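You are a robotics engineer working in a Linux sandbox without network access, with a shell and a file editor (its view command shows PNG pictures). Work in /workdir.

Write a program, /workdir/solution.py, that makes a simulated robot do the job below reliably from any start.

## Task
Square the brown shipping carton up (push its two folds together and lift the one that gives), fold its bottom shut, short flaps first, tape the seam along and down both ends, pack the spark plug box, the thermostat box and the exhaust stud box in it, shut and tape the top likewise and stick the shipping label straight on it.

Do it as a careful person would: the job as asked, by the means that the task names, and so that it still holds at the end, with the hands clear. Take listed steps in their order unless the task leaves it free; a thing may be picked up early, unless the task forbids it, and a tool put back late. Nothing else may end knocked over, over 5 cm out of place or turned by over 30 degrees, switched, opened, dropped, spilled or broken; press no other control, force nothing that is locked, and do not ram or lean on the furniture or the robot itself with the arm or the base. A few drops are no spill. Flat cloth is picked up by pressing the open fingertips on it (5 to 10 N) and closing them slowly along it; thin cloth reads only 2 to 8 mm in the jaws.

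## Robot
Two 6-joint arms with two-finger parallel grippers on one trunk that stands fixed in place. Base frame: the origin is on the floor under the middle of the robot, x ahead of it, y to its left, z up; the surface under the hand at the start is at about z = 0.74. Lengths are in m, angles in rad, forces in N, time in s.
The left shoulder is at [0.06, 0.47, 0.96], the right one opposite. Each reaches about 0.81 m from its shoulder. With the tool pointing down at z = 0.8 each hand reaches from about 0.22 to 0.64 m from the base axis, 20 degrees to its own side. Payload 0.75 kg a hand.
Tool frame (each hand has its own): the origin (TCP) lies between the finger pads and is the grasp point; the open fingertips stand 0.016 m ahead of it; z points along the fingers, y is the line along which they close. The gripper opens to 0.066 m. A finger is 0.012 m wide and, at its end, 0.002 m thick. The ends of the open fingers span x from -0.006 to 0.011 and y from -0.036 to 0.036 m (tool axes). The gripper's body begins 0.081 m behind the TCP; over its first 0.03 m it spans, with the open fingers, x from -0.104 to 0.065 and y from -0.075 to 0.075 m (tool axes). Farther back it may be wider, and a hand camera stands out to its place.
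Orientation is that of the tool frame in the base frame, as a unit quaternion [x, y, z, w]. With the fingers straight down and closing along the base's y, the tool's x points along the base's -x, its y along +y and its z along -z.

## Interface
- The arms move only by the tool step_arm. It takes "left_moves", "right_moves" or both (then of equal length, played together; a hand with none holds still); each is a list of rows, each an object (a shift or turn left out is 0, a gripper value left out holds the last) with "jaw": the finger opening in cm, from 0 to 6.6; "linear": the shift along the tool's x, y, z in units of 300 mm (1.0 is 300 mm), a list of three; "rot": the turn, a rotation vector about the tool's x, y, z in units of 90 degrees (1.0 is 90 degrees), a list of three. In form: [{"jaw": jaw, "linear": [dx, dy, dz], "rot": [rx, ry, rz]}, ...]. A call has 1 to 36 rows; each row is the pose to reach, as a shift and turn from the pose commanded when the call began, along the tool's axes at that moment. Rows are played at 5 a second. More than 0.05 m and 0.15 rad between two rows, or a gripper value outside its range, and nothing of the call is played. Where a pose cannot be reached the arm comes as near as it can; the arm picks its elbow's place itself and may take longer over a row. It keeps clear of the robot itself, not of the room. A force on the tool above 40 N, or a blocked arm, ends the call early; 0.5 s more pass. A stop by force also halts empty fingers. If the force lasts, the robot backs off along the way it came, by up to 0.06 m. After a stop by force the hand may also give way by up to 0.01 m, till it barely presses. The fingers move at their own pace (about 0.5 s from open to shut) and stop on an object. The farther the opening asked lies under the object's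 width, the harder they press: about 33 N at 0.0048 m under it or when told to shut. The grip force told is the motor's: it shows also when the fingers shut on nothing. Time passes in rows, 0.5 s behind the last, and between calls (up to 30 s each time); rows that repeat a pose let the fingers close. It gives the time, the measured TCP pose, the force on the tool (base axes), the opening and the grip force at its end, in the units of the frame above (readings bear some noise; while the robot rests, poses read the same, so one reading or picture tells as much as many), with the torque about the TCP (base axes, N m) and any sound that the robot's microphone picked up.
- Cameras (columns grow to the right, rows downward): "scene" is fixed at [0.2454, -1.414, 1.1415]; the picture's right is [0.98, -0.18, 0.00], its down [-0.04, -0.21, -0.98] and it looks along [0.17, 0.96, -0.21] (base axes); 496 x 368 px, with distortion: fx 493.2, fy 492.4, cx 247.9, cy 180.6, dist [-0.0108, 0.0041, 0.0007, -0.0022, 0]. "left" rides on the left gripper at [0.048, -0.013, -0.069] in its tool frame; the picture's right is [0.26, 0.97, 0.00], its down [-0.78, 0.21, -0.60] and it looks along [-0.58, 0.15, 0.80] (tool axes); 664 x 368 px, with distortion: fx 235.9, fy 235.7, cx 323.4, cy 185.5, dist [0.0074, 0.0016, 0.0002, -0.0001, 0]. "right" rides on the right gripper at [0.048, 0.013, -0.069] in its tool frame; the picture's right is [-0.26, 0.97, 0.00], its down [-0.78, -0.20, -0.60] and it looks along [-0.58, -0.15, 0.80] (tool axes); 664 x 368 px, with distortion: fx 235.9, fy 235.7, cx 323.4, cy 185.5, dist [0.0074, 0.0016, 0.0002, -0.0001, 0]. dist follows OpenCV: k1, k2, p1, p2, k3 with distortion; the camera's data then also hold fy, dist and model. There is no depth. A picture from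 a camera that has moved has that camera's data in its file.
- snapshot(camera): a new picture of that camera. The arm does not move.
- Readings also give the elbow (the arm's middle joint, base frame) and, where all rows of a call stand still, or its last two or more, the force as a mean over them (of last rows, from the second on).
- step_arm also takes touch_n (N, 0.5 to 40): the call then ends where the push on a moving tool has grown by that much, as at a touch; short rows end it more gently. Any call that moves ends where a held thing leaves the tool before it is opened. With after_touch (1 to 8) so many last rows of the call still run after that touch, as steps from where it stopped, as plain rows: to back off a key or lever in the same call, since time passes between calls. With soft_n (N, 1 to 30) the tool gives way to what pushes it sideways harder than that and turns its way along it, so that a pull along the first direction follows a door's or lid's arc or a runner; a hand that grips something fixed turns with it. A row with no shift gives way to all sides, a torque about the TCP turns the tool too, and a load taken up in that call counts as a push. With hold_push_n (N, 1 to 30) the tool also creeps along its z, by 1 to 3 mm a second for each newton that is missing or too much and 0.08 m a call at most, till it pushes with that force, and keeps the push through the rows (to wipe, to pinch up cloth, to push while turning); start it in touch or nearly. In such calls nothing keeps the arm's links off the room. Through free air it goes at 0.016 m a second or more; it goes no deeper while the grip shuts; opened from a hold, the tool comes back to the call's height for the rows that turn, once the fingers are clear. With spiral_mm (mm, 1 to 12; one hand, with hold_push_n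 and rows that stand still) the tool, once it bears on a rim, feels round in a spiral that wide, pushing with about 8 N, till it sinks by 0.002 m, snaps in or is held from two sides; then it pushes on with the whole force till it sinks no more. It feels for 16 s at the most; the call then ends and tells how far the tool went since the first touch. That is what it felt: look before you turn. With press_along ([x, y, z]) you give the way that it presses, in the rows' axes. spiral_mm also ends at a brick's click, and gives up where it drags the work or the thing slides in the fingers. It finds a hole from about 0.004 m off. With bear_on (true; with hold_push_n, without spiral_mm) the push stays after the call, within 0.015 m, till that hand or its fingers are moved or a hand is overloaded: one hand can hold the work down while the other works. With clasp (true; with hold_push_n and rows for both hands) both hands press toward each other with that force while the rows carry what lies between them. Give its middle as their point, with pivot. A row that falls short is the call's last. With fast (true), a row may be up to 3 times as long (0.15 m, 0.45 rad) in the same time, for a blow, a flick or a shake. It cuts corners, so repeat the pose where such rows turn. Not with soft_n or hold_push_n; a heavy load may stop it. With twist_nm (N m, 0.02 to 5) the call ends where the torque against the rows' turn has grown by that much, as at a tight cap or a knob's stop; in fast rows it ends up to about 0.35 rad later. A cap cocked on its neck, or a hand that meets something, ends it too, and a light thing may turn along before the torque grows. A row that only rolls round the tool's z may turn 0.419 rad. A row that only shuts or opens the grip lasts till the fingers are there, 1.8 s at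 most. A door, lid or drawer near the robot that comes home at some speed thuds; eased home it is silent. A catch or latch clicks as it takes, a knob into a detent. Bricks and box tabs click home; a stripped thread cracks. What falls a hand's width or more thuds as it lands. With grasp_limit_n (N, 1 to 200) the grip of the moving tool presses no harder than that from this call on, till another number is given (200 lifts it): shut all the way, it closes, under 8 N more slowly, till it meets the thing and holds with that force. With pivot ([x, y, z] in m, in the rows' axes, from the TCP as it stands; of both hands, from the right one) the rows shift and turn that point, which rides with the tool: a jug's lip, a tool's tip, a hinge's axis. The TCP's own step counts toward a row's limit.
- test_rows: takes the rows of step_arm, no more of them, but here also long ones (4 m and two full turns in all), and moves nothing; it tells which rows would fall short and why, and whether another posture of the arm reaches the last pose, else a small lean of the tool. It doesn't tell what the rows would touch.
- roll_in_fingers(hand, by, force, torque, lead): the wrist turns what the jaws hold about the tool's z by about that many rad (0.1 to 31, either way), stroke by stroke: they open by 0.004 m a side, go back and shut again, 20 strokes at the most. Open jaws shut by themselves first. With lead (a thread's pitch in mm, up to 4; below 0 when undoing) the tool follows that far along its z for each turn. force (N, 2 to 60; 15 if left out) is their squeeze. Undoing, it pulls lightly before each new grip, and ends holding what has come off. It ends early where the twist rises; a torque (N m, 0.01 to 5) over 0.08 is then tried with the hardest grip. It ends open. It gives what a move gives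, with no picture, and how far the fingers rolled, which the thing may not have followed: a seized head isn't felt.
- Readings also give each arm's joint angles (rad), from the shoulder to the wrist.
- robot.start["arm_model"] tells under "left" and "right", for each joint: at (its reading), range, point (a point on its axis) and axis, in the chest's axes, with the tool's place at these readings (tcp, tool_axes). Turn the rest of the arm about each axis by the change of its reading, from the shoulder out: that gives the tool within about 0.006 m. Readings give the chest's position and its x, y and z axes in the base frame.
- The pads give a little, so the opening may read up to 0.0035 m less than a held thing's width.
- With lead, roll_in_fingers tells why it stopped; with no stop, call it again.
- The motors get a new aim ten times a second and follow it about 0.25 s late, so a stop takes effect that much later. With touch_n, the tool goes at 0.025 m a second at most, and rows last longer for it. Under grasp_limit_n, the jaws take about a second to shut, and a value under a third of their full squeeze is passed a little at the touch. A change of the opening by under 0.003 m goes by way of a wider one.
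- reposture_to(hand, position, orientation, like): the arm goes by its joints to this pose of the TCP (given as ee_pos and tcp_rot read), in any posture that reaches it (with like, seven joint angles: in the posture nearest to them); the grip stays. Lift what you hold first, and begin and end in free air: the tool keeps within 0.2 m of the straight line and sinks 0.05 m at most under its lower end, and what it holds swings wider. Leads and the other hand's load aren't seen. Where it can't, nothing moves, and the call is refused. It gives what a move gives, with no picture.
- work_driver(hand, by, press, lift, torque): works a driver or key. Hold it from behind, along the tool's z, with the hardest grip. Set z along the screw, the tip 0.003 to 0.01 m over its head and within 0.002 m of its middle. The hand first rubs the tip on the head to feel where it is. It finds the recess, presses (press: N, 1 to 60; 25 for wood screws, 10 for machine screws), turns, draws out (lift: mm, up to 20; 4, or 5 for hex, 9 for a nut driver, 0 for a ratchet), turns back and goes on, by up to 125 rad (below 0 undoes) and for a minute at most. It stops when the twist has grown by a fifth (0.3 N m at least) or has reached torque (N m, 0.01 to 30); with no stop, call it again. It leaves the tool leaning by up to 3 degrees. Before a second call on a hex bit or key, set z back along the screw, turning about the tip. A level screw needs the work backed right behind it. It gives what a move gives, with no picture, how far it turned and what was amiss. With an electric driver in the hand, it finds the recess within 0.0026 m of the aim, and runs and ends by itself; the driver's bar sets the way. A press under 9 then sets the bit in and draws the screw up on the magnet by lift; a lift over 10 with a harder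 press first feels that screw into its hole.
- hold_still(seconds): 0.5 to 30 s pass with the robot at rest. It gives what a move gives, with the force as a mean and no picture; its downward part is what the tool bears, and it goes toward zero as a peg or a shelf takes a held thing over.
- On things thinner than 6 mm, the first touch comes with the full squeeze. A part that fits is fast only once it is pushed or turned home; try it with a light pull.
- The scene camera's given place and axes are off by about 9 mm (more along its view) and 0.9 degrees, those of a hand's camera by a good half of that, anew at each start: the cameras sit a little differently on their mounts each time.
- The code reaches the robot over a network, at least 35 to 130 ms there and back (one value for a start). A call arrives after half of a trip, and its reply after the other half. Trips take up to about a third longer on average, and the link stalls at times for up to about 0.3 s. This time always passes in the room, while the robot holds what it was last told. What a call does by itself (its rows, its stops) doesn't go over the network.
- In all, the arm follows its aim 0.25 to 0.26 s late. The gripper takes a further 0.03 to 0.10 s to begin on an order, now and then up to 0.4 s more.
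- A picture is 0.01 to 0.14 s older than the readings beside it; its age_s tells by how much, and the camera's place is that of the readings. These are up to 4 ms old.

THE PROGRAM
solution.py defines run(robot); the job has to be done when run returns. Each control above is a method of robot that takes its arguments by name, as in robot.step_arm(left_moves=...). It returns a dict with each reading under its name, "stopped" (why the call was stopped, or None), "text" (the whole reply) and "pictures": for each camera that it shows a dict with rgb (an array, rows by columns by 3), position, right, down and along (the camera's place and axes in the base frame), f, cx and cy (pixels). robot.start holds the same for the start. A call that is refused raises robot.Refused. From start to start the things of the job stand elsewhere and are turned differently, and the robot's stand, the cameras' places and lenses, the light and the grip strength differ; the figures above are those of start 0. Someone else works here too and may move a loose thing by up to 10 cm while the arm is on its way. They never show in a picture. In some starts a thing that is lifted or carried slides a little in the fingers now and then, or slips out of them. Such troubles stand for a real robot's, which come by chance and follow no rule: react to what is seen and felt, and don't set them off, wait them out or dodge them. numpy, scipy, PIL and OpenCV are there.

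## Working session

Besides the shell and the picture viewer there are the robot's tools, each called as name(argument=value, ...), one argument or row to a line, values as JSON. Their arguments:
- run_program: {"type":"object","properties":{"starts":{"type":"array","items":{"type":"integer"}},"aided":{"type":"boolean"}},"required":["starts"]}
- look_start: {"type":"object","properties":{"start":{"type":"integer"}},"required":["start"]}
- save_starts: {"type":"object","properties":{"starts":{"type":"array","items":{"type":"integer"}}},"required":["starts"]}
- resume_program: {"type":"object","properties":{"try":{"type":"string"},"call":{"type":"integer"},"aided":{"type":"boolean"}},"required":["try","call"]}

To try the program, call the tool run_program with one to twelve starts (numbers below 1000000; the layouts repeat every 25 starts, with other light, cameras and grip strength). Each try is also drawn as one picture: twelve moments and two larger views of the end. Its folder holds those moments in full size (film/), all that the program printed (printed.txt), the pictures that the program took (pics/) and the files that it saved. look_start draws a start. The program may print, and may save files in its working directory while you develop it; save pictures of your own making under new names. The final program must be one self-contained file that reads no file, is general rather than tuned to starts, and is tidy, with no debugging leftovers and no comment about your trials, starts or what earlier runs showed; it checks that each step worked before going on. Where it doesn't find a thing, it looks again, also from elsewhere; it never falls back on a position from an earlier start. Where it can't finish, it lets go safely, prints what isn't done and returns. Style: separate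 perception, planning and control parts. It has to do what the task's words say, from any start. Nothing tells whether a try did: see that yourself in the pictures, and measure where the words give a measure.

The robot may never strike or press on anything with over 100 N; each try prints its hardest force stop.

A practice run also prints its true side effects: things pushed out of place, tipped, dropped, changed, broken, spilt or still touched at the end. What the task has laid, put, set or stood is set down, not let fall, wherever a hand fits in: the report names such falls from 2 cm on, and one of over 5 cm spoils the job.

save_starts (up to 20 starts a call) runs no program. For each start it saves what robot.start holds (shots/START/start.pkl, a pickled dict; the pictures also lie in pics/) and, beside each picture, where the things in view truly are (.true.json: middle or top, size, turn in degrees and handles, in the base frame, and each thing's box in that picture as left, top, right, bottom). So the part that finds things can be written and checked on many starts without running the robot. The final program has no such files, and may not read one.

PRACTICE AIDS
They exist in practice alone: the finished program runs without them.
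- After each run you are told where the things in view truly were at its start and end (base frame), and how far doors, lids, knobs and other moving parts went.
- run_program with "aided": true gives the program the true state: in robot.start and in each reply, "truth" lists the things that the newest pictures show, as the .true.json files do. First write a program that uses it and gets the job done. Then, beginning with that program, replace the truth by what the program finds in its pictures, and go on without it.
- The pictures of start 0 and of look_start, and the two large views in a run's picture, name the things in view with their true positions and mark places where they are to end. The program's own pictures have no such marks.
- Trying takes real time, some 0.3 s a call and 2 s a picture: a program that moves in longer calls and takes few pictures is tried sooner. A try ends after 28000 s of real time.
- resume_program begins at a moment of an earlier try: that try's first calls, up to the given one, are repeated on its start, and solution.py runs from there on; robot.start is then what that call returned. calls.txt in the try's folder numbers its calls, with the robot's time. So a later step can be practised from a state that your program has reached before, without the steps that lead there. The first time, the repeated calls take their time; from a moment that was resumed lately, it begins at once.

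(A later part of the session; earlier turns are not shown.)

```bash
cd /workdir; cat src/m_ctrl.py; cat dev/harness.py dev/truth.py dev/s.sh
```

```text
# =============================================================================
# Control
# =============================================================================

ROW_TIME, ROWS_A_CALL = 0.2, 36
FAST, BRISK, SLOW, CREEP = 0.2, 0.12, 0.06, 0.025
TURN_RADIUS, LEAST_BEND = 0.3, 0.07


class Blocked(Failure):
    """A move was stopped or fell short."""


class Arm:
    """One arm's aim and the command that leads its soft, sticking joints there."""

    def __init__(self, name, start):
        self.name = name
        self.chain = Chain(name, start)
        self.read(start)
        self.jaw = JAW_OPEN
        self.let_go()
        self.lead = np.array([[-2.5, -50, -7, -3, -3.5, -2], [2.5, 11, 7, 3, 3.5, 2]]) * 1e-3
        self.sent = self.read_pose
        self.aim_where_it_is()

    def read(self, reply):
        self.reading = six(reply[self.name + "_joint angles"])
        self.read_pose = Pose(reply[self.name + "_ee_pos"], Rotation.from_quat(reply[self.name + "_tcp_rot"]).as_matrix())
        self.force = np.array(reply[self.name + "_wrist_force"])
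        self.opening = reply[self.name + "_gripper_width"]

    def aim_where_it_is(self):
        self.queued = self.sent
        self.goal = self.reading.copy()
        self.sense = np.zeros(6)

    @property
    def pose(self):
        return self.chain.tool(self.reading + self.chain.errors[:6])

    @property
    def joints(self):
        return self.goal + self.chain.errors[:6]

    @property
    def aim(self):
        return self.chain.tool(self.joints)

    @property
    def lag(self):
        return self.aim.p - self.pose.p

    @property
    def loaded(self):
        return len(self.load.rows) > 0

    @property
    def has_lost_hold(self):
        return self.held_width is not None and self.opening < self.held_width / 2

    def let_go(self):
        self.load, self.held_width = Spheres(), None

    def row(self, pose, jaw):
        step = self.sent.inverse() @ pose
        return {"jaw": round(100 * jaw, 3), "linear": (step.p / 0.3).tolist(), "rot": (rot_vector(step.R) / (90 * DEG)).tolist()}

    def _lead_scale(self):
        """Lifting the shoulder takes the more lead the farther out the wrist is."""
        scale = np.ones((2, 6))
        scale[0, 1] = np.hypot(*(self.chain.links(self.goal)[1] - self.chain.shoulder)[:2])
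        return scale

    def command(self, joints):
        """Take these joint angles as the aim; gives the pose to command for them."""
        goal = joints - self.chain.errors[:6]
        self.sense = np.clip(self.sense + (goal - self.goal) / 0.0012, -1, 1)
        self.goal = goal
        back, forth = self.lead * self._lead_scale()
        return self.chain.tool(goal + back + (forth - back) * (self.sense + 1) / 2) - self.chain.errors[12:]

    def learn(self, gain):
        """After a move in free air, adapt the leads to how far the joints have stayed behind."""
        behind, scale = np.clip(self.goal - self.reading, -0.03, 0.03), self._lead_scale()
        for j in np.flatnonzero(np.abs(self.sense) > 0.9):
            way = int(self.sense[j] > 0)
            self.lead[way, j] += gain * behind[j] / scale[way, j]
            if j > 2:
                self.lead[1 - way, j] += 0.7 * gain * behind[j]

    @property
    def bend(self):
        return np.sign(self.joints[4])

    def track(self, path):
        """A path as a function from its share to joint angles. It is a Route, a Pose to reach in a straight line,
        a list of such Poses, or a function from the share to a Pose, which is joined from the present aim."""
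        if isinstance(path, Route):
            return path
        if isinstance(path, (Pose, list)):
            path = polyline([self.aim] + (path if isinstance(path, list) else [path]))
        bend, offset = self.bend, self.aim.p - path(0).p
        return lambda share: self.reach(path(share) + (1 - share) * offset, bend)

    def reach(self, pose, bend):
        """Joint angles for a pose; where the wrist would pass a limit, the tool is turned a little about the vertical."""
        for turn in sorted(range(-6, 7), key=abs):
            joints = self.chain.solve(Pose(pose.p, rot_z(turn * DEG) @ pose.R), bend)
            if joints is not None and np.abs(joints - self.joints).max() < 250 * DEG:
                return joints
        raise Failure(f"the {self.name} arm cannot reach {np.round(pose.p, 3)}")

    def ready_for(self, poses, bend=None):
        """Joint angles for the first pose, in a posture from which the further ones can follow."""
        if not bend or self.chain.ease(poses, bend) == -np.inf:
            ease, bend = self.chain.best_bend(poses, self.bend)
            if ease == -np.inf:
                raise Failure(f"the {self.name} arm cannot work at {np.round(poses[0].p, 3)}")
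        return self.chain.solve(poses[0], bend)


class Controller:
    """Plays paths of true tool poses on the robot and takes its pictures."""

    def __init__(self, robot):
        self.robot = robot
        self.left, self.right = self.arms = [Arm(name, robot.start) for name in ("left", "right")]
        self.rows = []
        self.heard = ""

    def _call(self, control, **arguments):
        try:
            reply = control(**arguments)
        except self.robot.Refused as refusal:
            self.halt()
            raise Failure(str(refusal)) from None
        for arm in self.arms:
            arm.read(reply)
        self.heard += str(reply.get("heard", ""))
        return reply

    def halt(self):
        self.rows = []
        for arm in self.arms:
            arm.aim_where_it_is()

    def look(self, arm):
        self.play()
        return View(self.robot.snapshot(camera=arm.name)["pictures"][arm.name], arm.chain, arm.reading)

    def queue(self, paths, speed=BRISK, jaws=None):
        """Add rows for paths that run together, {arm: path}, easing in and out."""
        tracks = {arm: arm.track(path) for arm, path in paths.items()}
        shares = np.linspace(0, 1, 49)
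        steps = np.full(48, 1e-9)
        for arm, track in tracks.items():
            joints = np.array([track(share) for share in shares])
            if np.abs(np.diff(np.vstack([arm.joints, joints]), axis=0)).max() > 0.7:
                raise Failure(f"the {arm.name} wrist would have to flip")
            poses = [arm.chain.tool(q) for q in joints]
            steps = np.max([steps, [stride(a, b) for a, b in zip(poses, poses[1:])],
                            0.15 * np.abs(np.diff(joints, axis=0)).max(1)], 0)
        marks = np.concatenate([[0], np.cumsum(steps)])
        count = int(np.ceil(marks[-1] / (speed * ROW_TIME))) + (2 if marks[-1] > 0.012 else 0)
        pace = np.minimum(1, np.minimum(np.arange(1, count + 1) / 2, np.arange(count, 0, -1) ** 1.5 / 6))
        for arm, jaw in (jaws or {}).items():
            arm.jaw = jaw
        for share in np.interp(np.cumsum(pace) / pace.sum() * marks[-1], marks, shares):
            self._add_row({arm: self._command(arm, track(share)) for arm, track in tracks.items()})

    def _command(self, arm, joints):
        """Rows cannot take the wrist through its straight position, so it hops over that."""
        bend = joints[4] - arm.chain.errors[4]
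        joints[4] += np.copysign(max(abs(bend), LEAST_BEND), bend) - bend
        if bend * arm.goal[4] < 0:
            self._reposture(arm, joints)
        return arm.command(joints)

    def _reposture(self, arm, joints):
        self.play()
        pose = arm.sent = arm.queued = arm.command(joints)
        self._call(self.robot.reposture_to, hand=arm.name, position=pose.p.tolist(), like=np.insert(arm.goal, 2, 0).tolist(),
                   orientation=Rotation.from_matrix(pose.R).as_quat().tolist())

    def _add_row(self, commands):
        gaps = [arm.queued.gap(pose) for arm, pose in commands.items()]
        parts = 1 + int(max([max(shift / 0.049, turn / 0.148) for shift, turn in gaps], default=0))
        for k in range(parts, 0, -1):
            for arm, pose in commands.items():
                arm.queued = arm.queued.toward(pose, 1 / k)
            self.rows.append([(arm.queued, arm.jaw) for arm in self.arms])

    def play(self, **options):
        """Play the queued rows. Where the robot wrongly takes a thing to have left a hand, they go on."""
        while self.rows:
            rows = self.rows[:ROWS_A_CALL]
            moves = {arm.name + "_moves": [arm.row(*row) for row in column] for arm, column in zip(self.arms, zip(*rows))}
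            reply = self._call(self.robot.step_arm, **moves, **options)
            stop = reply["stopped"] or ""
            for arm, (pose, _) in zip(self.arms, rows[-1]):
                arm.sent = arm.read_pose if stop else pose
            slip = re.search(r"row (\d+).*left the tool", stop)
            del self.rows[:max(1, int(slip[1]) - 1) if slip else ROWS_A_CALL]
            troubles = [stop] if stop and not slip else [reply[key] for key in reply if "out of reach" in key]
            for arm in self.arms:
                if arm.has_lost_hold:
                    arm.let_go()
                    troubles.append(f"the {arm.name} hand has lost its hold")
            if any(troubles):
                self.halt()
                raise Blocked(troubles[-1])

    def move(self, paths, speed=BRISK, jaws=None, **options):
        self.queue(paths, speed, jaws)
        self.play(**options)

    def travel(self, paths, speed=FAST, jaws=None, within=None):
        """A move through free air; with a tolerance, it is corrected until the tools are within it."""
        self.move(paths, speed, jaws)
        for _ in range(3):
            for arm in paths:
                arm.learn(0.8 if within else 0.4)
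            paths = [arm for arm in paths if within and arm.pose.gap(arm.aim)[0] > within]
            if not paths:
                break
            for arm in paths:
                behind = arm.goal - arm.reading
                arm.sense = np.where(np.abs(behind) > 0.002, np.sign(behind), arm.sense)
            self._add_row({arm: arm.command(arm.joints) for arm in paths})
            self.play()

    def press(self, paths, rounds, speed=SLOW):
        """A move against a load. The aim keeps its lead on the path, and gains as much as the tool stays behind."""
        leads = {arm: arm.aim.p - path(0).p for arm, path in paths.items()}
        self.move({arm: lambda share, arm=arm: paths[arm](share) + leads[arm] for arm in paths}, speed)
        for _ in range(rounds):
            self.move({arm: path(1) + np.clip(arm.lag, -0.025, 0.025) for arm, path in paths.items()}, CREEP)

    def pause(self, seconds):
        for _ in range(round(seconds / ROW_TIME)):
            self._add_row({})
        self.play()

    def grip(self, arm, jaw):
        """Set the fingers' opening, which lets go of what they hold."""
        arm.jaw = jaw
        arm.let_go()
        self.pause(0.4)

    def seize(self, arm, what, width, within, jaw):
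        """Shut the fingers on a thing of this width; if they miss it, they open again to jaw."""
        self.grip(arm, 0.0)
        if abs(arm.opening - width) > within:
            self.grip(arm, jaw)
            raise Failure(f"the fingers missed the {what}")
        arm.held_width = width


class Pilot(Controller):
    """Takes the hands from place to place, round the things of the world."""

    def __init__(self, robot, world):
        super().__init__(robot)
        self.world = world

    def go(self, ways, speed=FAST, jaws=None, within=None, bend=None):
        """Bring each arm to the first of its poses, {arm: poses}, in a posture that suits them all."""
        for arm, jaw in (jaws or {}).items():
            arm.jaw = jaw
        goals = {arm: arm.ready_for(poses, bend) for arm, poses in ways.items()}
        for stage in plan_routes(self.arms, goals, self.world.obstacles()):
            self.travel(stage, speed, within=within)

    def begin(self, ways, speed=FAST, jaws=None, within=None, bend=None):
        """Like go, with an idle arm taken out of the way."""
        self.go({**{arm: [rest_pose(arm.chain)] for arm in self.arms}, **ways}, speed, jaws, within, bend)

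    def retreat(self, arms, back, up):
        """Draw the tools back along their axes and up, or as much of that as they can."""
        for share in (1, 0.6, 0.3):
            goals = {arm: arm.aim + share * (up * EZ - back * arm.aim.R[:, 2]) for arm in arms}
            if all(arm.chain.ease([arm.aim, goal], arm.bend) > -np.inf for arm, goal in goals.items()):
                return self.move(goals)

    def touch_table(self, poses):
        """Lower the fingertips onto the table at these poses; gives how much higher than planned each met it."""
        self.travel({arm: pose + 0.014 * EZ for arm, pose in poses.items()}, BRISK, within=0.001)
        for depth in (0.002, 0.005):
            with suppress(Blocked):
                self.move({arm: pose - depth * EZ for arm, pose in poses.items() if arm.force[2] < 18}, CREEP)
        return [(arm.pose.p - pose.p)[2] for arm, pose in poses.items()]

    def clasp(self, plan, squeeze):
        """Close both hands on a thing until together they stay this far behind their aims; gives the aims' gap."""
        self.travel({arm: plan.clasp(arm, 0, 0.012) + 0.008 * EZ for arm in self.arms}, BRISK, within=0.002)
        self.queue({arm: plan.clasp(arm, 0, 0.01) for arm in self.arms}, SLOW)
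        inward, gap = unit(plan.clasp(self.left, 0, 0).p - plan.clasp(self.left, 0, 0.01).p), 0.003 - squeeze / 2
        for _ in range(6):
            self.move({arm: plan.clasp(arm, 0, gap) for arm in self.arms}, CREEP)
            missing = squeeze - (self.left.lag - self.right.lag) @ inward
            if abs(missing) < 0.0025:
                return gap
            gap -= missing / 2
        raise Failure("the carton is not between the hands")

# ---- development harness ----
import pickle, os, builtins, traceback, sys, time, types
np.set_printoptions(precision=4, suppress=True, linewidth=220)
_out = open('out.txt', 'a')
class Spy:
    def __init__(s, robot):
        s._r = robot; s.start = robot.start; s.Refused = robot.Refused; s.n = 0; s.log = []; s.last = robot.start; s.T = {}; s.t = robot.start.get('time_s', 0)
        s.upd(robot.start)
    def upd(s, r):
        for x in r.get('truth', []): s.T[x['name'].replace('brown shipping ', '').replace('carton ', '')] = dict(x, n=s.n)
    def __getattr__(s, name):
        def call(**k):
            r = getattr(s._r, name)(**k); s.n += 1; s.upd(r)
            if 'time_s' in r: s.last = r; s.t = r['time_s']
            for key, v in r.items():
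                if (key not in s.start or key == 'heard') and key not in ('taken', 'stops so far', 'truth') and 'allow a turn' not in key and 'mean' not in key: note('!!', key, str(v)[:110]) if str(v).replace('rip','').strip(', ') else 0
            e = dict(n=s.n, kind=name, r=r, state={k: v for k, v in s.last.items() if k not in ('truth', 'pictures', 'text')}, args=k)
            if JOB: e['aim'] = {a.name: a.joints for a in JOB.arms}; e['errors'] = {a.name: a.chain.errors.copy() for a in JOB.arms}; e['white'] = {a.name: a.chain.white for a in JOB.arms}
            s.log.append(e)
            return r
        return call
JOB = SPY = None
import re
def note(*a): builtins.print('[%d %.0fs]' % (SPY.n, SPY.t), re.sub(r'(?<=\S) +', ' ', re.sub(r'array|np.float64|\.(?=[ \],])|(?<=\[) +', '', ' '.join(map(str, a)))), file=_out, flush=True)
def where(): return '<'.join('%s:%d'%(f.name,f.lineno) for f in traceback.extract_tb(sys.exc_info()[2])[:0:-1])
def scene(): JOB.pilot.play(); SPY.snapshot(camera='scene')
def _mm(v): return ','.join('%d'%round(x*1e3) for x in v)
def _dg(v): return ','.join('%d'%round(x/DEG) for x in np.ravel(v))
def _fresh(k): return k in SPY.T and SPY.T[k]['n']==SPY.n
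def _perr(P,Q,per=2*np.pi): return 'None' if P is None else _mm((P.p-Q.p)[:2])+',%.1f'%(wrap(P.yaw-Q.yaw,per)/DEG)
def _pl(P): return '(%s %s)'%(_mm(P.p),_dg(P.yaw))
def _tgun(): g=SPY.T['red tape gun'];return on_table(*g['centre'][:2],g['yaw']*DEG,.029)@Pose((.1425,-.053,0))
def _hgun(P):
    g=SPY.T['red tape gun'];c,h=np.array(g['centre']),np.array(g['handles'][0]);a=P.R@unit((.0934,.017,0));b=unit(c-h)
    RR=rot(np.cross(a,b))@P.R;return Pose((c+h)/2-RR@vec(-.1425-.0467,.053-.0085,0),RR)
def _TK():
    K=upright(true_carton());K.old='' if any(v['n']==SPY.n and 'now' in v for v in SPY.T.values()) else 'OLD';return K
def _ks(K): return '%s%s t%s sk%s fl %s'%(K.old,_pl(K.pose),_dg(np.arccos(np.clip(K.pose.R[2,2],-1,1))),_dg(K.skew),_dg(K.flaps[0]))
def probe(kind,*a):
    if not SPY.T: return note(kind,*[x if not isinstance(x,Pose) else _pl(x) for x in a if not isinstance(x,(Manoeuvre,Block))],_pl(JOB.world.carton.pose),*([_dg(JOB.world.carton.flaps[0])] if kind=='carton' else [_mm(a[0].top.local((JOB.right.pose@a[0].grip.inverse()).p)),_mm(JOB.right.force@a[0].top.R/1e3)] if kind=='roller' else ['%s lag %s F %s'%(x.name[0],_mm(x.lag),_mm(x.force/1e3)) for x in JOB.arms] if kind=='state' else []))
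    try: _probe(kind,*a)
    except Exception as e: note(kind,'probe?',repr(e)[:60])
def _probe(kind,*a):
    J=JOB;W=J.world;T=SPY.T
    if kind=='survey':
        t=T['label feeder'];K=_TK()
        note('survey flat',_pl(K.pose),_perr(W.carton.pose,K.pose),'gun',_perr(W.gun,_tgun()),'feeder',_perr(W.feeder,on_table(*t['centre'][:2],(t['yaw']+90)*DEG)),*[_perr(W.goods[n].pose,true_box(n).pose,np.pi) for n in GOODS],'st',*map(_pl,(J.squaring_station,J.folding_station,J.taping_station)))
    elif kind=='flat': K=_TK();note('flat',_ks(K),'err',_perr(W.carton.pose,K.pose))
    elif kind=='carton': K=_TK();C=W.carton;note('carton',_ks(K),'err',_perr(C.pose,K.pose),'sk',_dg(C.skew-K.skew),'fl',_dg(C.flaps[0]-K.flaps[0]),'mm %.3f'%a[0])
    elif kind in GOODS:
        b=a[0] if a else W.goods[kind];t=true_box(kind);note(kind[:5],'' if _fresh(kind) else 'OLD',_pl(t.pose),'tilt',T[kind]['tilt'],'err',_perr(b and b.pose,t.pose,np.pi),*(['in',_mm(_TK().pose.local(t.pose.p))] if a[1:] else []))
    elif kind=='gun': note('gun err',_perr(W.gun,_tgun()))
    elif kind=='held gun': G=_hgun(a[1]);note('held gun','' if _fresh('red tape gun') else 'OLD','true',_mm(a[1].local(G.p)),'seen',a[0] and _mm(a[1].local(a[0].p)))
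    elif kind=='roller':
        p=a[0];K=_TK();P=J.right.pose@p.grip.inverse();G=_hgun(P);S=K.top
        note('roll',_mm(np.array(a[1])/1e3),K.old,'K',_mm(p.top.local(S.p)),'' if _fresh('red tape gun') else 'OLD','true',_mm(S.local(G.p)),'read',_mm(p.top.local(P.p)),'lean',_dg(np.arcsin((G.R[:,0]@S.R)[:2])),'F',_mm(J.right.force@S.R/1e3),'fl',_dg(K.flaps[0,::2]))
    elif kind=='label':
        t=T['shipping label'];P=Pose(t['centre'],rot_z((t['yaw']+90)*DEG));note('label',_pl(P),'tilt',t['tilt'],'err',_perr(a[0],P,np.pi),*(['on carton',_mm(_TK().top.local(P.p)),_dg(wrap(P.yaw-_TK().pose.yaw,np.pi))] if a[1:] else []))
    elif kind=='state': note(*a,_ks(_TK()),*['%s lag %s F %s'%(x.name[0],_mm(x.lag),_mm(x.force/1e3)) for x in J.arms])
    else: note(kind,*a)
class _P(pickle.Pickler):
    def persistent_id(s, o):
        if o is SPY: return 'spy'
        if isinstance(o, (type, types.FunctionType)) and globals().get(o.__name__) is o and o.__module__ == Pose.__module__: return 'g:' + o.__name__
class _U(pickle.Unpickler):
    def persistent_load(s, i): return SPY if i == 'spy' else globals()[i[2:]]
def checkpoint(name):
    JOB.pilot.play()
    if SPY.log and SPY.log[-1]['kind'] == 'snapshot': SPY.hold_still(seconds=0.5)
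    with open('ck_%s.pkl' % name, 'wb') as f: _P(f).dump((JOB, SPY.n, SPY.T))
    note('CHECKPOINT', name, SPY.t)
def run(robot):
    global JOB, SPY
    SPY = Spy(robot); first = 0
    if robot.start.get('time_s', 1) > 0:
        d, first = min(((abs(t - robot.start['time_s']), d, k) for d, k, t in RESUME))[1:]
        JOB, SPY.n, SPY.T = _U(open('/workdir/runs/%s/ck_%s.pkl' % (d, first), 'rb')).load(); first += 1
        J=Job(types.SimpleNamespace(start=pickle.load(open('/workdir/shots/0/start.pkl','rb'))))
        for a,b in((JOB,J),(JOB.pilot,J.pilot),(JOB.lookout,J.lookout),(JOB.world,J.world),*zip(JOB.arms,J.arms)):[vars(a).setdefault(k,v) for k,v in vars(b).items()]
    else: JOB = Job(SPY)
    try:
        for k, (what, step) in list(enumerate(JOB.steps()))[first:LAST + 1]:
            t = time.process_time(); JOB.insist(step)
            note('DONE', what, 'cpu', round(time.process_time() - t), time.strftime('%T')); checkpoint(k)
        if LAST>=14: JOB.leave()
        builtins.print('ok', LAST)
    except Exception:
        note('Traceback', where(), repr(sys.exc_info()[1])); builtins.print(k, repr(sys.exc_info()[1])[:90])
        for c in ('scene', 'left', 'right'): SPY.snapshot(camera=c)
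    finally:
        pickle.dump(SPY.log, open('log.pkl', 'wb'))
WN=['front','right','back','left']
def true_carton(T=None):
    T=T or SPY.T
    n=max(v.get('n',0) for k,v in T.items() if 'now' in v)
    w=max((T[k] for k in('right wall','left wall','back wall') if k in T),key=lambda v:v.get('n',0))
    sk=(180-w['now'] if 'back' in w['name'] else w['now'])*DEG
    fl=[[T.get(f'{s} {e} flap',{'now':0})['now']*DEG for s in WN] for e in('bottom','top')]
    K=Carton(Pose(),sk,fl);names=['carton','right wall','back wall','left wall']+[f'{s} {e} flap' for e in('bottom','top') for s in WN]
    A,B=[],[]
    for i,(nm,b) in enumerate(zip(names,K.panels())):
        if nm in T and T[nm].get('n',0)==n:
            A.append(b.pose.p);B.append(T[nm]['centre'])
            if i>3:A.append(K.flap(i%4,i//4-1).p);B.append(T[nm]['pivot'])
            elif i:A.append(K.wall(i)((-(WIDTH if i%2 else LENGTH)/2,0,0)));B.append(T[nm]['pivot'])
    A,B=np.array(A),np.array(B);U,_,V=np.linalg.svd((B-B.mean(0)).T@(A-A.mean(0)));R=U@np.diag([1,1,np.linalg.det(U@V)])@V
    K.pose=Pose(B.mean(0)-R@A.mean(0),R);K.err=np.abs(K.pose(A)-B).max();return K
def upright(K):
    if K.pose.R[2,2]<-.7:K=Carton(K.pose@Pose(R=rot_x(np.pi)),np.pi-K.skew,K.flaps[::-1][:,[2,1,0,3]])
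    return K
def true_box(name,T=None):
    t=(T or SPY.T)[name];return Block(Pose(t['centre'],rot_z(t['yaw']*DEG)),t['size'])
#!/bin/bash
# brief of runs
for d in /workdir/runs/$1*; do echo "== $(basename $d)"; grep -E "TROUBLE|Traceback|TAPE|!!|on carton|survey| in -?[0-9]" $d/out.txt | grep -v "heard snap$" | cut -c1-${2:-190}; tail -1 $d/out.txt | cut -c1-60; done
```

```bash
cd /workdir; awk '/CHECKPOINT 4 /{f=1} f' runs/056_start27/out.txt | cut -c1-170 | sed -n 1,75p; echo; awk '/CHECKPOINT 4 /{f=1} /CHECKPOINT 5 /{f=0} f' runs/056_start25/out.txt | cut -c1-170
```

```text
[156 292s] CHECKPOINT 4 292.0
[166 304s] clasped -0.0033 (367,16,866 -74) t0 sk88 fl 52,91,51,91 l lag 0,-4,1 F -11,17,8 r lag -4,6,0 F -13,-15,6
[167 308s] borne (378,-175,867 -58) t1 sk87 fl 52,91,51,91 l lag 2,-2,3 F -8,20,8 r lag -3,7,1 F -15,-7,2
[173 316s] carton (377,-174,866 -58) t0 sk87 fl 52,91,51,91 err 3,2,0.3 sk 1 fl 0,-1,0,-1 mm 0.034
[175 320s] gun err -4,-3,-0.7
[190 349s] held gun true 11,-1,-5 seen 6,0,-9
[197 358s] holding (377,-174,866 -58) t0 sk87 fl 90,91,90,91 l lag -1,9,-38 F 2,-6,20 r lag 0,-2,-5 F 6,2,-6
[199 362s] roll 101,-54,12 K 0,-4,-1 true 131,4,-58 read 114,2,-55 lean 20,0 F 8,3,-15 fl 90,90
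[200 365s] roll 101,-3,16 K 9,-4,-1 true 123,4,-2 read 111,4,-2 lean 25,0 F 3,2,-13 fl 90,90
[200 365s] heard (377,-174,866 -58) t0 sk87 fl 90,91,90,91 l lag -1,9,-38 F 1,-3,20 r lag -2,4,-1 F 3,-2,-13
[204 372s] roll 101,-54,12 K 9,-4,-1 true 135,12,-58 read 120,3,-54 lean 22,3 F 8,2,-17 fl 90,90
[205 375s] roll 101,-3,16 K 11,-4,-1 true 121,11,-1 read 109,6,1 lean 25,2 F 5,2,-12 fl 90,90
[205 375s] heard (377,-174,866 -58) t0 sk87 fl 90,91,90,91 l lag 0,9,-37 F 1,-2,19 r lag -1,2,-3 F 4,-3,-12
[208 381s] roll 101,-54,12 K 11,-4,-1 true 137,17,-58 read 121,7,-53 lean 23,3 F 9,3,-16 fl 90,90
[209 384s] roll 101,-3,16 K 12,-4,-1 true 122,12,-1 read 109,6,3 lean 25,3 F 5,2,-12 fl 90,90
[209 384s] heard (377,-174,866 -58) t0 sk87 fl 90,91,90,91 l lag -1,9,-38 F 0,-2,18 r lag -2,2,-6 F 4,-3,-12
[209 384s] TROUBLE Failure("the tape's end does not stick") anchor_tape:2788<tape_seam:2725
[215 406s] !! stopped in row 25 (right hand) the force on the tool changed by as much as was asked; the commanded pose now lies on the row's line, as far a
[215 406s] gun down [0.005 -0.002 0.009] (357,-116,866 -54) t0 sk87 fl 53,91,53,91 l lag 0,0,0 F -3,-2,-3 r lag 0,0,0 F 5,-2,-3
[219 413s] gun err 0,-3,-0.6
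[222 417s] carton (356,-115,866 -53) t0 sk87 fl 53,91,53,91 err 3,1,0.0 sk 0 fl 37,-1,37,-1 mm 0.047
[225 423s] TAPE 0.0 [0 0]
[234 432s] clasped -0.002 (358,-118,866 -53) t0 sk87 fl 53,91,53,91 l lag 2,-1,-1 F -11,18,8 r lag -4,5,-5 F 25,1,-6
[235 435s] borne (377,-174,868 -58) t1 sk87 fl 53,91,53,91 l lag 3,-1,2 F -10,15,7 r lag -4,5,-5 F 22,-2,-9
[241 442s] carton (377,-174,866 -59) t0 sk87 fl 53,91,53,91 err 3,1,0.2 sk 0 fl 37,-1,37,-1 mm 0.035
[243 446s] gun err -3,-3,-0.8
[257 474s] held gun true 6,-4,-12 seen 2,0,-16
[262 482s] holding (377,-174,866 -59) t0 sk87 fl 90,91,90,91 l lag -4,7,-37 F 3,-6,23 r lag -1,0,-5 F 6,4,-7
[264 486s] roll 101,-54,12 K 0,-3,-1 true 128,1,-58 read 116,1,-56 lean 19,-1 F 9,1,-15 fl 90,90
[265 489s] roll 101,-3,16 K 6,-3,-1 true 123,8,-1 read 108,6,-1 lean 24,0 F 6,1,-12 fl 90,90
[265 489s] heard rip, rip (377,-174,866 -59) t0 sk87 fl 90,91,90,91 l lag -4,7,-37 F 1,-3,20 r lag -1,1,-2 F 4,-5,-12
[266 490s] roll 109,14,18 K 6,-3,-1 true 101,10,9 read 104,4,14 lean 19,1 F 2,2,-13 fl 90,90
[267 491s] roll 102,21,18 K 6,-3,-1 true 90,10,14 read 95,4,19 lean 18,1 F 4,-13,-13 fl 90,90
[268 493s] roll 88,16,18 K 6,-3,-1 true 80,10,9 read 82,4,14 lean 19,1 F 3,1,2 fl 90,90
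[269 495s] roll 83,-2,17 K 6,-3,-1 true 79,13,8 read 82,16,12 lean 19,1 F -3,10,19 fl 90,90
[270 498s] roll 10,-4,15 K 6,-3,-1 true 10,3,8 read 13,7,8 lean 18,0 F 8,-8,2 fl 90,90
[274 510s] steady (377,-174,866 -59) t0 sk87 fl 90,91,90,91 l lag -6,7,-43 F -5,6,24 r lag 0,-2,-12 F -2,-6,4
[275 513s] roll -45,-4,13 K 5,-3,-1 true -43,5,9 read -41,9,9 lean 16,0 F 10,-8,3 fl 90,90
[276 516s] roll -100,-4,13 K 5,-3,-1 true -97,2,8 read -97,9,9 lean 16,-1 F 12,-8,4 fl 90,90
[277 521s] roll -106,-2,32 K 5,-3,-1 true -101,2,8 read -104,4,4 lean 38,0 F 12,-9,1 fl 90,90
[278 526s] roll -118,-2,50 K 5,-3,-1 true -108,-1,7 read -115,0,-5 lean 58,-1 F 21,-10,-3 fl 90,90
[279 528s] roll -133,0,53 K 5,-3,-1 true -148,-9,-24 read -135,-2,-16 lean 51,-3 F 24,-13,-8 fl 90,90
[280 530s] roll -122,-10,59 K 5,-3,-1 true -133,-12,-35 read -121,-4,-28 lean 57,-3 F -3,3,1 fl 90,90
[281 532s] roll -106,-16,64 K 5,-3,-1 true -126,-13,-51 read -109,-2,-37 lean 59,-4 F -6,2,2 fl 90,90
[282 534s] roll -106,-28,64 K 5,-3,-1 true -126,-12,-63 read -108,0,-49 lean 59,-4 F -7,2,1 fl 90,90
[283 536s] roll -106,-46,58 K 5,-3,-1 true -126,-9,-73 read -107,1,-60 lean 53,-4 F -23,12,-6 fl 90,90
[284 539s] roll -106,-50,50 K 5,-3,-1 true -127,-12,-74 read -107,-2,-62 lean 45,-4 F -21,13,-7 fl 90,90
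[285 542s] roll -106,-53,42 K 5,-3,-1 true -133,-11,-72 read -112,-3,-63 lean 37,-3 F -23,11,-3 fl 90,90
[286 544s] roll -104,-58,35 K 6,-3,-1 true -145,-8,-70 read -120,2,-62 lean 28,-3 F -23,11,1 fl 90,90
[287 550s] roll -106,-46,58 K 6,-3,-1 true -127,-7,-79 read -107,2,-63 lean 53,-4 F 21,-11,-5 fl 90,90
[288 553s] roll -106,-50,50 K 6,-3,-1 true -128,-10,-75 read -106,-1,-63 lean 44,-3 F -22,13,-6 fl 90,90
[289 556s] roll -106,-53,42 K 6,-3,-1 true -136,-8,-73 read -112,0,-63 lean 36,-3 F -22,11,-3 fl 90,90
[290 558s] roll -104,-58,35 K 6,-3,-1 true -143,-7,-69 read -120,0,-61 lean 28,-2 F -23,11,1 fl 90,90
[291 563s] !! heard snap
[291 563s] roll -160,-50,42 K 6,-3,-1 true -183,-6,-77 read -162,0,-66 lean 37,-3 F 22,-13,-6 fl 90,90
[297 586s] !! stopped in row 25 (right hand) the force on the tool changed by as much as was asked; the commanded pose now lies on the row's line, as far a
[297 586s] gun down [0.005 -0.008 0.006] (377,-174,866 -59) t0 sk87 fl 90,91,90,91 l lag 0,0,0 F -3,-1,-3 r lag 0,0,0 F -5,3,-1
[301 592s] gun err -2,-2,-0.6
[304 596s] carton (377,-174,866 -59) t0 sk87 fl 90,91,90,91 err 4,2,0.6 sk 0 fl 0,-1,0,-1 mm 0.026
[307 599s] TAPE 1.0 [0.044 0 ]
[307 599s] TROUBLE Failure('the tape does not cover the seam and both ends') tape_seam:2728
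[312 606s] carton (377,-174,866 -59) t0 sk87 fl 90,91,90,91 err 4,2,0.3 sk 0 fl 0,-1,0,-1 mm 0.023
[315 611s] TAPE 1.0 [0.042 0 ]
[317 615s] gun err -2,-1,-0.3
[332 643s] held gun true 0,-3,-11 seen -2,0,-17
[338 652s] holding (377,-174,866 -59) t0 sk87 fl 90,91,90,91 l lag -6,6,-38 F -1,-2,20 r lag -2,1,-6 F 5,4,-8
[342 657s] roll 101,-54,12 K -1,-4,-1 true 128,2,-57 read 114,3,-55 lean 19,-1 F 10,3,-14 fl 90,90
[343 660s] roll 101,-3,16 K 7,-4,-1 true 120,4,1 read 109,7,2 lean 24,0 F 4,1,-12 fl 90,90
[343 660s] heard rip (377,-174,866 -59) t0 sk87 fl 90,91,90,91 l lag -6,6,-38 F -1,2,18 r lag -1,2,-4 F 3,-4,-12
[344 662s] roll 109,14,18 K 7,-4,-1 true 98,6,13 read 105,6,18 lean 18,0 F 2,0,-14 fl 90,90
[345 663s] roll 102,21,18 K 7,-4,-1 true 91,7,16 read 99,7,21 lean 18,0 F 5,-13,-12 fl 90,90
[346 665s] roll 88,16,18 K 7,-4,-1 true 77,5,9 read 85,4,14 lean 17,0 F 2,0,0 fl 90,90
[347 666s] roll 83,-2,17 K 7,-4,-1 true 76,6,8 read 85,15,12 lean 18,0 F -3,10,18 fl 90,90
[348 670s] roll 10,-4,15 K 7,-4,-1 true 5,2,8 read 15,10,8 lean 16,0 F 8,-9,2 fl 90,90
[352 682s] steady (377,-174,866 -59) t0 sk87 fl 90,91,90,90 l lag -7,8,-43 F 4,-2,24 r lag -1,-2,-13 F -1,-5,4

[190 336s] CHECKPOINT 4 336.5
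[197 347s] clasped -0.002 (364,19,866 -78) t0 sk89 fl 52,90,51,91 l lag -1,-2,0 F -12,16,8 r lag -4,6,1 F -10,-13,6
[198 352s] borne (378,-172,868 -58) t1 sk88 fl 52,90,51,91 l lag 2,0,3 F -8,17,6 r lag -3,5,0 F -16,-5,3
[204 359s] carton (378,-172,866 -58) t0 sk87 fl 52,90,51,91 err 1,0,0.2 sk 2 fl -3,0,0,-1 mm 0.042
[206 364s] gun err -2,-1,-0.4
[221 392s] held gun true -2,-3,-3 seen -3,0,-5
[229 402s] holding (378,-172,866 -58) t0 sk87 fl 90,90,90,91 l lag -4,8,-39 F 3,-8,20 r lag -1,0,-5 F 4,3,-7
[231 406s] roll 101,-54,12 K -1,-1,-1 true 128,0,-58 read 121,1,-56 lean 17,-1 F 10,2,-13 fl 90,90
[232 409s] roll 101,-3,16 K -3,1,-1 true 118,-1,1 read 112,5,1 lean 20,-1 F 5,1,-12 fl 90,90
[232 409s] heard rip, rip (377,-167,866 -56) t0 sk87 fl 90,90,90,91 l lag -4,8,-39 F 0,-3,19 r lag -2,5,-3 F 4,-3,-12
[233 411s] roll 109,14,18 K -3,1,-1 true 106,0,11 read 106,4,12 lean 17,-1 F 1,2,-13 fl 90,90
[234 412s] roll 102,21,18 K -3,1,-1 true 99,0,18 read 99,3,20 lean 17,-1 F 3,2,-13 fl 90,90
[235 413s] roll 88,16,18 K -3,1,-1 true 85,1,11 read 86,4,14 lean 17,-1 F 2,1,1 fl 90,90
[236 415s] roll 83,-2,17 K -3,1,-1 true 84,4,8 read 84,12,9 lean 18,-1 F -1,10,16 fl 90,90
[237 419s] roll 10,-4,15 K -3,0,-1 true 17,2,8 read 17,8,9 lean 16,-1 F 7,-8,3 fl 90,90
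[243 432s] steady (377,-167,866 -56) t0 sk87 fl 90,90,90,91 l lag -6,7,-44 F 1,-1,22 r lag -1,-1,-13 F 0,-3,5
[244 435s] roll -45,-4,13 K -3,0,-1 true -38,3,9 read -39,8,8 lean 14,0 F 8,-9,3 fl 90,90
[245 439s] roll -100,-4,13 K -3,1,-1 true -93,5,9 read -94,9,8 lean 14,0 F 8,-8,4 fl 90,90
[246 444s] roll -106,-2,32 K -3,1,-1 true -99,3,8 read -101,6,8 lean 34,-1 F 10,-8,2 fl 90,90
[247 449s] roll -118,-2,50 K -3,1,-1 true -102,1,8 read -109,4,3 lean 55,-2 F 17,-10,-1 fl 90,90
[248 451s] roll -133,0,53 K -3,1,-1 true -134,0,-15 read -132,-2,-13 lean 52,-2 F 18,-11,-6 fl 90,90
[249 453s] roll -122,-10,59 K -3,1,-1 true -127,-2,-30 read -126,-4,-27 lean 57,-2 F 3,-2,-1 fl 90,90
[250 455s] roll -106,-16,64 K -3,1,-1 true -126,-3,-46 read -114,0,-33 lean 57,-3 F -9,3,1 fl 90,90
[251 457s] roll -106,-28,64 K -3,1,-1 true -124,-3,-57 read -115,1,-44 lean 57,-3 F -8,0,1 fl 90,90
[252 458s] roll -106,-34,64 K -3,1,-1 true -126,-3,-64 read -115,0,-50 lean 57,-3 F -7,0,2 fl 90,90
[253 460s] roll -106,-46,58 K -3,1,-1 true -126,-3,-64 read -113,2,-52 lean 51,-3 F -23,12,-7 fl 90,90
[254 463s] roll -106,-50,50 K -3,1,-1 true -127,-3,-66 read -112,1,-56 lean 43,-3 F -19,13,-7 fl 90,90
[255 466s] !! heard snap
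[255 466s] roll -106,-53,42 K -3,1,-1 true -131,0,-63 read -115,1,-55 lean 35,-2 F -19,11,-3 fl 90,90
[256 469s] roll -160,-50,42 K -3,1,-1 true -175,1,-70 read -158,3,-62 lean 36,-3 F 18,-12,-7 fl 90,90
[262 492s] gun down [0.006 -0.005 0.006] (380,-168,866 -57) t0 sk87 fl 90,90,90,91 l lag 0,1,4 F 7,-2,2 r lag -6,5,-5 F -9,4,6
[266 500s] gun err 0,2,0.3
[269 504s] carton (377,-168,866 -56) t0 sk87 fl 90,90,90,91 err 2,-1,-0.9 sk 1 fl 0,0,0,-1 mm 0.019
[272 507s] TAPE 1.0 [0.044 0.062]
[272 507s] DONE tape the seam of the bottom cpu 4 05:05:32
```

```bash
cd /workdir; cat dev/lib.py; cat dev/ed.py; grep -n "def taped" -A32 src/n_look.py; grep -n "def gun_in_hand" -A22 src/n_look.py
```

```text
import pickle,glob,sys,os,time
sys.path.insert(0,'/workdir')
from mont import mont
exec(compile(''.join(open(f).read() for f in sorted(glob.glob('/workdir/src/*.py'))),'/workdir/solution.py','exec'))
np.set_printoptions(precision=4,suppress=True,linewidth=220)
def note(*a):print(*a)
START=pickle.load(open('/workdir/shots/0/start.pkl','rb'))
CH={h:Chain(h,START) for h in('left','right')};LC,RC=CH['left'],CH['right']
def rundir(d):return sorted(glob.glob(f'/workdir/runs/{d}*'))[0] if not os.path.isdir(f'/workdir/runs/{d}') else f'/workdir/runs/{d}'
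def load(d):return pickle.load(open(rundir(d)+'/log.pkl','rb'))
def truth(r):return {x['name'].replace('brown shipping ','').replace('carton ',''):x for x in r.get('truth',[])}
class Fixed:
    white=None;name='scene'
    def __init__(s,p):
        U,_,V=np.linalg.svd(np.c_[p['right'],p['down'],p['along']]);s.P=Pose(p['position'],U@V);s.white=vec(0.03,-.15)
    def camera(s,r,e=None):return s.P
def views(d,scene=False):
    L=load(d);ch={h:Chain(h,START) for h in CH};o=[];T={}
    for h in ch:ch[h].errors=np.r_[L[-1]['errors'][h],0,0,0][:15];ch[h].white=L[-1]['white'][h]
    for e in L:
        T={**T,**{k:dict(x,n=e['n']) for k,x in truth(e['r']).items()}}
        for h,p in e['r']['pictures'].items():
            if h=='scene' and not scene:continue
            v=View(p,Fixed(p),None) if h=='scene' else View(p,ch[h],six(e['state'][h+'_joint angles']))
            v.n=e['n'];v.T=T;v.state=e['state'];v.raw=p['rgb'];v.chains=ch;o.append(v)
    return o
def img(v,s=1,g=.8):return cv2.resize((255*(v.raw[...,::-1]/255.)**g).astype(np.uint8),None,fx=s,fy=s,interpolation=cv2.INTER_CUBIC)
def draw(im,v,P,col=(0,0,255),closed=True,pose=None):
    s=im.shape[1]/v.size[0];cv2.polylines(im,[np.round(np.clip((v.project(P,pose)+.5)*s-.5,-1e4,1e4)*16).astype(np.int32)],closed,col,1,cv2.LINE_AA,4)
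def drawblock(im,v,b,col=(0,0,255)):
    c=b.corners
    for f in([0,1,3,2],[4,5,7,6],[0,1,5,4],[2,3,7,6]):draw(im,v,c[f],col)
exec(open('/workdir/dev/truth.py').read())
def feas(ch,poses):
    o=[]
    for b in(1,-1):
        Q=[ch.solve(p,b) for p in poses]
        if any(q is None for q in Q):o.append('%d: fail %s'%(b,''.join('x' if q is None else '.' for q in Q)));continue
        Q=np.array(Q);sp=[np.linalg.norm(ch.links(q)[1]-ch.shoulder) for q in Q]
        o.append('%d: span %.2f-%.2f '%(b,min(sp),max(sp))+' '.join('%d..%d'%(a,c) for a,c in zip(Q.min(0)[3:]/DEG,Q.max(0)[3:]/DEG))+' jump %d'%(np.abs(np.diff(Q,axis=0)).max()/DEG if len(Q)>1 else 0))
    return ' | '.join(o)
def steps(d):
    T={}
    for e in load(d):
        T={**T,**{k:dict(x,n=e['n']) for k,x in truth(e['r']).items()}};e['T']=T
        e['tool']={h:CH[h].tool(six(e['state'][h+'_joint angles'])+e['errors'][h][:6])+np.r_[e['errors'][h],0,0,0][12:15] for h in CH}
        yield e
def crop(v,P,half=.1,size=330,blocks=(),pts=()):
    c=v.project(P);z=v.pose.local(P)[2];s=size/2/(half*v.focal[0]/z);M=np.float32([[s,0,size/2-s*c[0]],[0,s,size/2-s*c[1]]])
    im=cv2.warpAffine(img(v,1,.7),M,(size,size),flags=cv2.INTER_CUBIC)
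    f=lambda X:np.round(np.clip(v.project(X)*s+M[:,2],-3e3,3e3)*16).astype(np.int32)
    for b in blocks:
        for k in([0,1,3,2],[4,5,7,6],[0,1,5,4],[2,3,7,6]):cv2.polylines(im,[f(b.corners[k])],True,(0,255,0),1,cv2.LINE_AA,4)
    for p in pts:cv2.polylines(im,[cv2.convexHull(f(p))],True,(255,0,0),1,cv2.LINE_AA,4)
    return im
def views43(s,true=False):
    V=views('043_start%d'%s);TR={(s,h):x for s,h,x,q in pickle.load(open('/tmp/cal2.pkl','rb'))}
    for c,e in zip(V[0].chains.values(),pickle.load(open('/tmp/cal3.pkl','rb'))[s]):c.errors=TR[s,c.name] if true else e
    return V
def perr(P,Q,per=2*np.pi):return None if P is None else '%d,%d,%.1f'%(*((P.p-Q.p)[:2]*1e3).round(),wrap(P.yaw-Q.yaw,per)/DEG)
def pmap(f,it):
    from multiprocessing import Pool
    cv2.setNumThreads(0);return Pool(2).map(f,it,1)
def true_feeder(T):t=T['label feeder'];return on_table(*t['centre'][:2],(t['yaw']+90)*DEG)
def table_gun(T):g=T['red tape gun'];return on_table(*g['centre'][:2],g['yaw']*DEG,.029)@Pose((.1425,-.053,0))
import json
def start_truth(s):
    T={}
    for f in glob.glob('/workdir/shots/%d/pics/*.true.json'%s):
        j=json.load(open(f));j=j if isinstance(j,list) else next(v for v in j.values() if isinstance(v,list))
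        T.update(truth({'truth':j}))
    return T
class _U(pickle.Unpickler):
    def persistent_load(s,i):return None if i=='spy' else globals()[i[2:]]
def job_at(d,k):return _U(open(rundir(d)+'/ck_%d.pkl'%k,'rb')).load()[0]
def sub(f,*pairs):
    f='/workdir/'+(f if '/' in f else 'src/'+f+'.py');s=open(f).read()
    for a,b in zip(pairs[::2],pairs[1::2]):
        assert a in s,(f,a);s=s.replace(a,b)
    open(f,'w').write(s)
def cut(f,a,b,new):
    f='/workdir/'+(f if '/' in f else 'src/'+f+'.py');s=open(f).read();i=s.index(a);j=s.index(b,i+1) if b else len(s);open(f,'w').write(s[:i]+new+s[j:])
152:    def taped(self):
153-        """Whether tape runs along the whole upper seam and well down both ends."""
154-        carton = self.carton(self.world.carton)
155-        if carton.flaps[0].min() < SHUT_FLAP:
156-            return False
157-        obstacles, yaw = self.world.obstacles(), carton.pose.yaw
158-        views = self.look_from({arm: plan_view(arm, carton.top((-0.1 * arm.chain.side, 0, -0.03)), 0.22, obstacles, azimuth, 60 * DEG)
159-                                for arm, azimuth in zip(self.arms, (yaw, yaw + np.pi - 0.4))})
160-        cover, tails = measure_tape(views, carton)
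161-        note("TAPE", round(cover, 2), np.round(tails, 3))
162-        return cover > 0.85 and min(tails) > 0.025
163-
164-    def label_on_feeder(self):
165-        """The pose of the label on the feeder, or None. The feeder is looked for anew if the label is not where it was."""
166-        world = self.world
167-        for distance, dip in ((0.24, 75), (0.3, 85), (0.22, 62)):
168-            views = self.watch(world.feeder(LABEL.pose.p), [self.left], distance, dip=dip * DEG)
169-            label = find_label(views, world.feeder @ LABEL.pose, 0.014)
170-            probe("label", label)
171-            if label:
172-                world.feeder = label @ LABEL.pose.inverse()
173-                return label
174-            world.feeder = self.search("label feeder", partial(find_feeder, table=world.table), views)
175-        return None
176-
177-    def label_in_hand(self, plan):
178-        """The holder's pose in the frame of the label that it holds, as the presser sees it; or None."""
179-        expected = plan.holder.pose @ plan.hold.inverse() @ plan.DROOP
180-        label = find_label([self.pilot.look(plan.presser)], expected, 0.04)
181-        probe("label", label)
182-        return label and label.inverse() @ expected @ plan.hold
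183-
184-    def label_on_carton(self, plan):
138:    def gun_in_hand(self, plan):
139-        """The tool's pose in the frame of the gun that it holds."""
140-        expected = self.right.pose @ plan.grip.inverse()
141-        views = self.watch(expected((-0.08, 0.04, 0)), [self.left], 0.3, azimuth=plan.top.yaw, dip=50 * DEG)
142-        gun = track_gun(views[0], expected)
143-        probe("held gun", gun, expected)
144-        return (gun or expected).inverse() @ self.right.pose
145-
146-    def packed(self, name):
147-        """Whether one of the small boxes is in the carton."""
148-        carton = self.known_carton()
149-        return any(shows_in_carton(name, *self.watch(carton.pose.p, [self.left], 0.3, carton.pose.yaw, dip * DEG), carton)
150-                   for dip in (76, 66))
151-
152-    def taped(self):
153-        """Whether tape runs along the whole upper seam and well down both ends."""
154-        carton = self.carton(self.world.carton)
155-        if carton.flaps[0].min() < SHUT_FLAP:
156-            return False
157-        obstacles, yaw = self.world.obstacles(), carton.pose.yaw
158-        views = self.look_from({arm: plan_view(arm, carton.top((-0.1 * arm.chain.side, 0, -0.03)), 0.22, obstacles, azimuth, 60 * DEG)
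159-                                for arm, azimuth in zip(self.arms, (yaw, yaw + np.pi - 0.4))})
160-        cover, tails = measure_tape(views, carton)
```

```bash
cd /workdir; grep -n "GUN" -B1 -A6 src/a_shape.py | sed -n 1,60p; grep -n "def plan_taping_station" -A28 src/l_layout.py; cat src/b_kin.py
```

```text
46:def plan_taping_station(arms, table, fixtures):
47-    def work(station):
48-        for on_flaps in (False, True):
49-            carton = upright_carton(station, on_flaps).folded(np.pi / 2, np.pi / 2)
50-            taping = Taping(arms, carton)
51-            yield from (taping, taping.steadying, carrying(arms, carton, station))
52-    places = stations(table, vec(0.36, -0.17, -59 * DEG), np.arange(0.34, 0.45, 0.02), np.arange(-0.2, -0.15, 0.015), (-56, -59, -62, -65))
53-    manoeuvres = choose([(cost, partial(work, station)) for cost, station in places], fixtures, "taping")
54-    return station_of(manoeuvres[0].cartons[0]), manoeuvres
55-
56-
57-def plan_folding_station(arms, table, fixtures, taping_station):
58-    def work(station):
59-        low, tall = upright_carton(station, False), upright_carton(station, True)
60-        yield LongFolding(arms, low.folded(np.pi / 2, Splaying.REST))
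61-        yield Splaying(arms, low)
62-        yield ShortFolding(arms, low)
63-        yield ShortFolding(arms, Carton(tall.pose, SPRUNG_BACK))
64-        yield LongFolding(arms, tall.folded(np.pi / 2, 0))
65-        yield carrying(arms, low.folded(np.pi / 2, 0), taping_station)
66-        yield turning_over(arms, upright_carton(taping_station, True).folded(np.pi / 2, np.pi / 2), station)
67-    places = stations(table, vec(0.36, 0, -75 * DEG), np.arange(0.3, 0.45, 0.015), np.arange(-0.1, 0.05, 0.02), (-91, -83, -75, -67, -59))
68-    manoeuvres = choose([(cost, partial(work, station)) for cost, station in places], fixtures, "folding")
69-    return station_of(manoeuvres[0].carton), manoeuvres
70-
71-
72-def station_of(carton):
73-    return on_table(*carton.pose.p[:2], carton.pose.yaw)
74-

# =============================================================================
# Kinematics
# =============================================================================

UPPER_ARM, FOREARM, HAND = vec(0.0596, 0, 0.3), 0.3, 0.2
JOINT_MARGIN = 0.13
FINGERTIP = vec(0.003, 0, 0.016)
JAW_OPEN = 0.066
CAMERA_MOUNT = {"left": Pose((0.048, -0.013, -0.0695), rot((-0.5439, -0.418, 1.264))),
                "right": Pose((0.048, 0.013, -0.0703), rot((-0.448, -0.5821, 1.7595)))}


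def six(values):
    """The robot lists seven joints, of which the third is fixed."""
    return np.delete(np.array(values, float), 2, axis=0)


class Chain:
    """One arm's geometry, with the errors of its six joint readings, of its camera's mount and of its foot."""

    def __init__(self, name, start):
        model = start["arm_model"][name]
        self.name = name
        self.side = 1.0 if name == "left" else -1.0
        self.mirror = np.diag([1.0, -self.side, 1.0])
        self.shoulder = np.round(np.add(model["point"][1], start["chest position"]), 3)
        self.low, self.high = (six(model["range"]) + [JOINT_MARGIN, -JOINT_MARGIN]).T
        self.errors = np.zeros(15)
        self.white = None

    def links(self, q):
        """Elbow, wrist and tool pose at these joint angles."""
        R = rot_z(q[0]) @ rot_y(q[1])
        elbow = R @ UPPER_ARM
        R = R @ rot_y(q[2] - np.pi / 2)
        wrist = elbow + R[:, 0] * FOREARM
        R = R @ rot_x(q[3]) @ rot_y(q[4]) @ rot_x(q[5]) @ rot_y(np.pi / 2)
        m, s = self.mirror, self.shoulder + self.errors[12:]
        return m @ elbow + s, m @ wrist + s, Pose(m @ (wrist + R[:, 2] * HAND) + s, m @ R @ m)

    def tool(self, q):
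        return self.links(q)[2]

    def solve(self, pose, bend=1):
        """Joint angles for a tool pose with the wrist bent this way (1 or -1), or None."""
        R = self.mirror @ pose.R @ self.mirror
        w = self.mirror @ (pose.p - self.shoulder - self.errors[12:]) - R[:, 2] * HAND
        out, upper = np.hypot(w[0], w[1]), np.linalg.norm(UPPER_ARM)
        span = np.hypot(out, w[2])
        if not 0.1 < span < upper + FOREARM - 0.004:
            return None
        rise = np.arctan2(w[2], out) + np.arccos((upper**2 + span**2 - FOREARM**2) / (2 * upper * span))
        dip = np.arctan2(upper * np.sin(rise) - w[2], out - upper * np.cos(rise))
        lean = np.arctan2(UPPER_ARM[2], UPPER_ARM[0]) - rise
        W = (rot_z(heading(w)) @ rot_y(dip)).T @ R @ rot_y(-np.pi / 2)
        q = vec(heading(w), lean, dip + np.pi / 2 - lean, np.arctan2(bend * W[1, 0], -bend * W[2, 0]),
                bend * np.arccos(np.clip(W[0, 0], -1, 1)), np.arctan2(bend * W[0, 1], bend * W[0, 2]))
        return q if (q > self.low).all() and (q < self.high).all() else None

    def stretched_by(self, pose):
        """Whether the elbow is so straight at this tool pose that its friction reads like a collision."""
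        return np.linalg.norm(pose(-HAND * EZ) - self.shoulder) > 0.575

    def ease(self, poses, bend):
        """How far the arm stays from a stretched elbow, a straight wrist and its limits on a way through poses."""
        way = [self.solve(pose, bend) for pose in poses]
        if len(poses) > 1 and all(q is not None for q in way):
            way += [self.solve(a.toward(b, 0.5), bend) for a, b in zip(poses, poses[1:])]
            way[::2], way[1::2] = way[:len(poses)], way[len(poses):]
        if any(q is None for q in way) or np.abs(np.diff(way, axis=0)).max(initial=0) > 1.3:
            return -np.inf
        way = np.array(way)
        spare = np.minimum(way - self.low, self.high - way)
        spare[:, 3::2] *= np.minimum(1, np.abs(way[:, 4:5]))  # the straighter the wrist, the faster its two rolls turn
        return min(way[:, 2].min() - 55 * DEG, np.abs(way[:, 4]).min() - 8 * DEG, spare.min())

    def best_bend(self, poses, present=1):
        """The ease of a way through poses, and the wrist's bend that gives it."""
        kept, other = self.ease(poses, present), self.ease(poses, -present)
        return (kept, present) if kept > min(other, 8 * DEG) - 3 * DEG else (other, -present)

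    def mount(self, errors=None):
        e = self.errors if errors is None else errors
        nominal = CAMERA_MOUNT[self.name]
        return Pose(nominal.p + e[6:9], rot(e[9:12]) @ nominal.R)

    def camera(self, reading, errors=None):
        e = self.errors if errors is None else errors
        return self.tool(reading + e[:6]) @ self.mount(e) + (e - self.errors)[12:]
```

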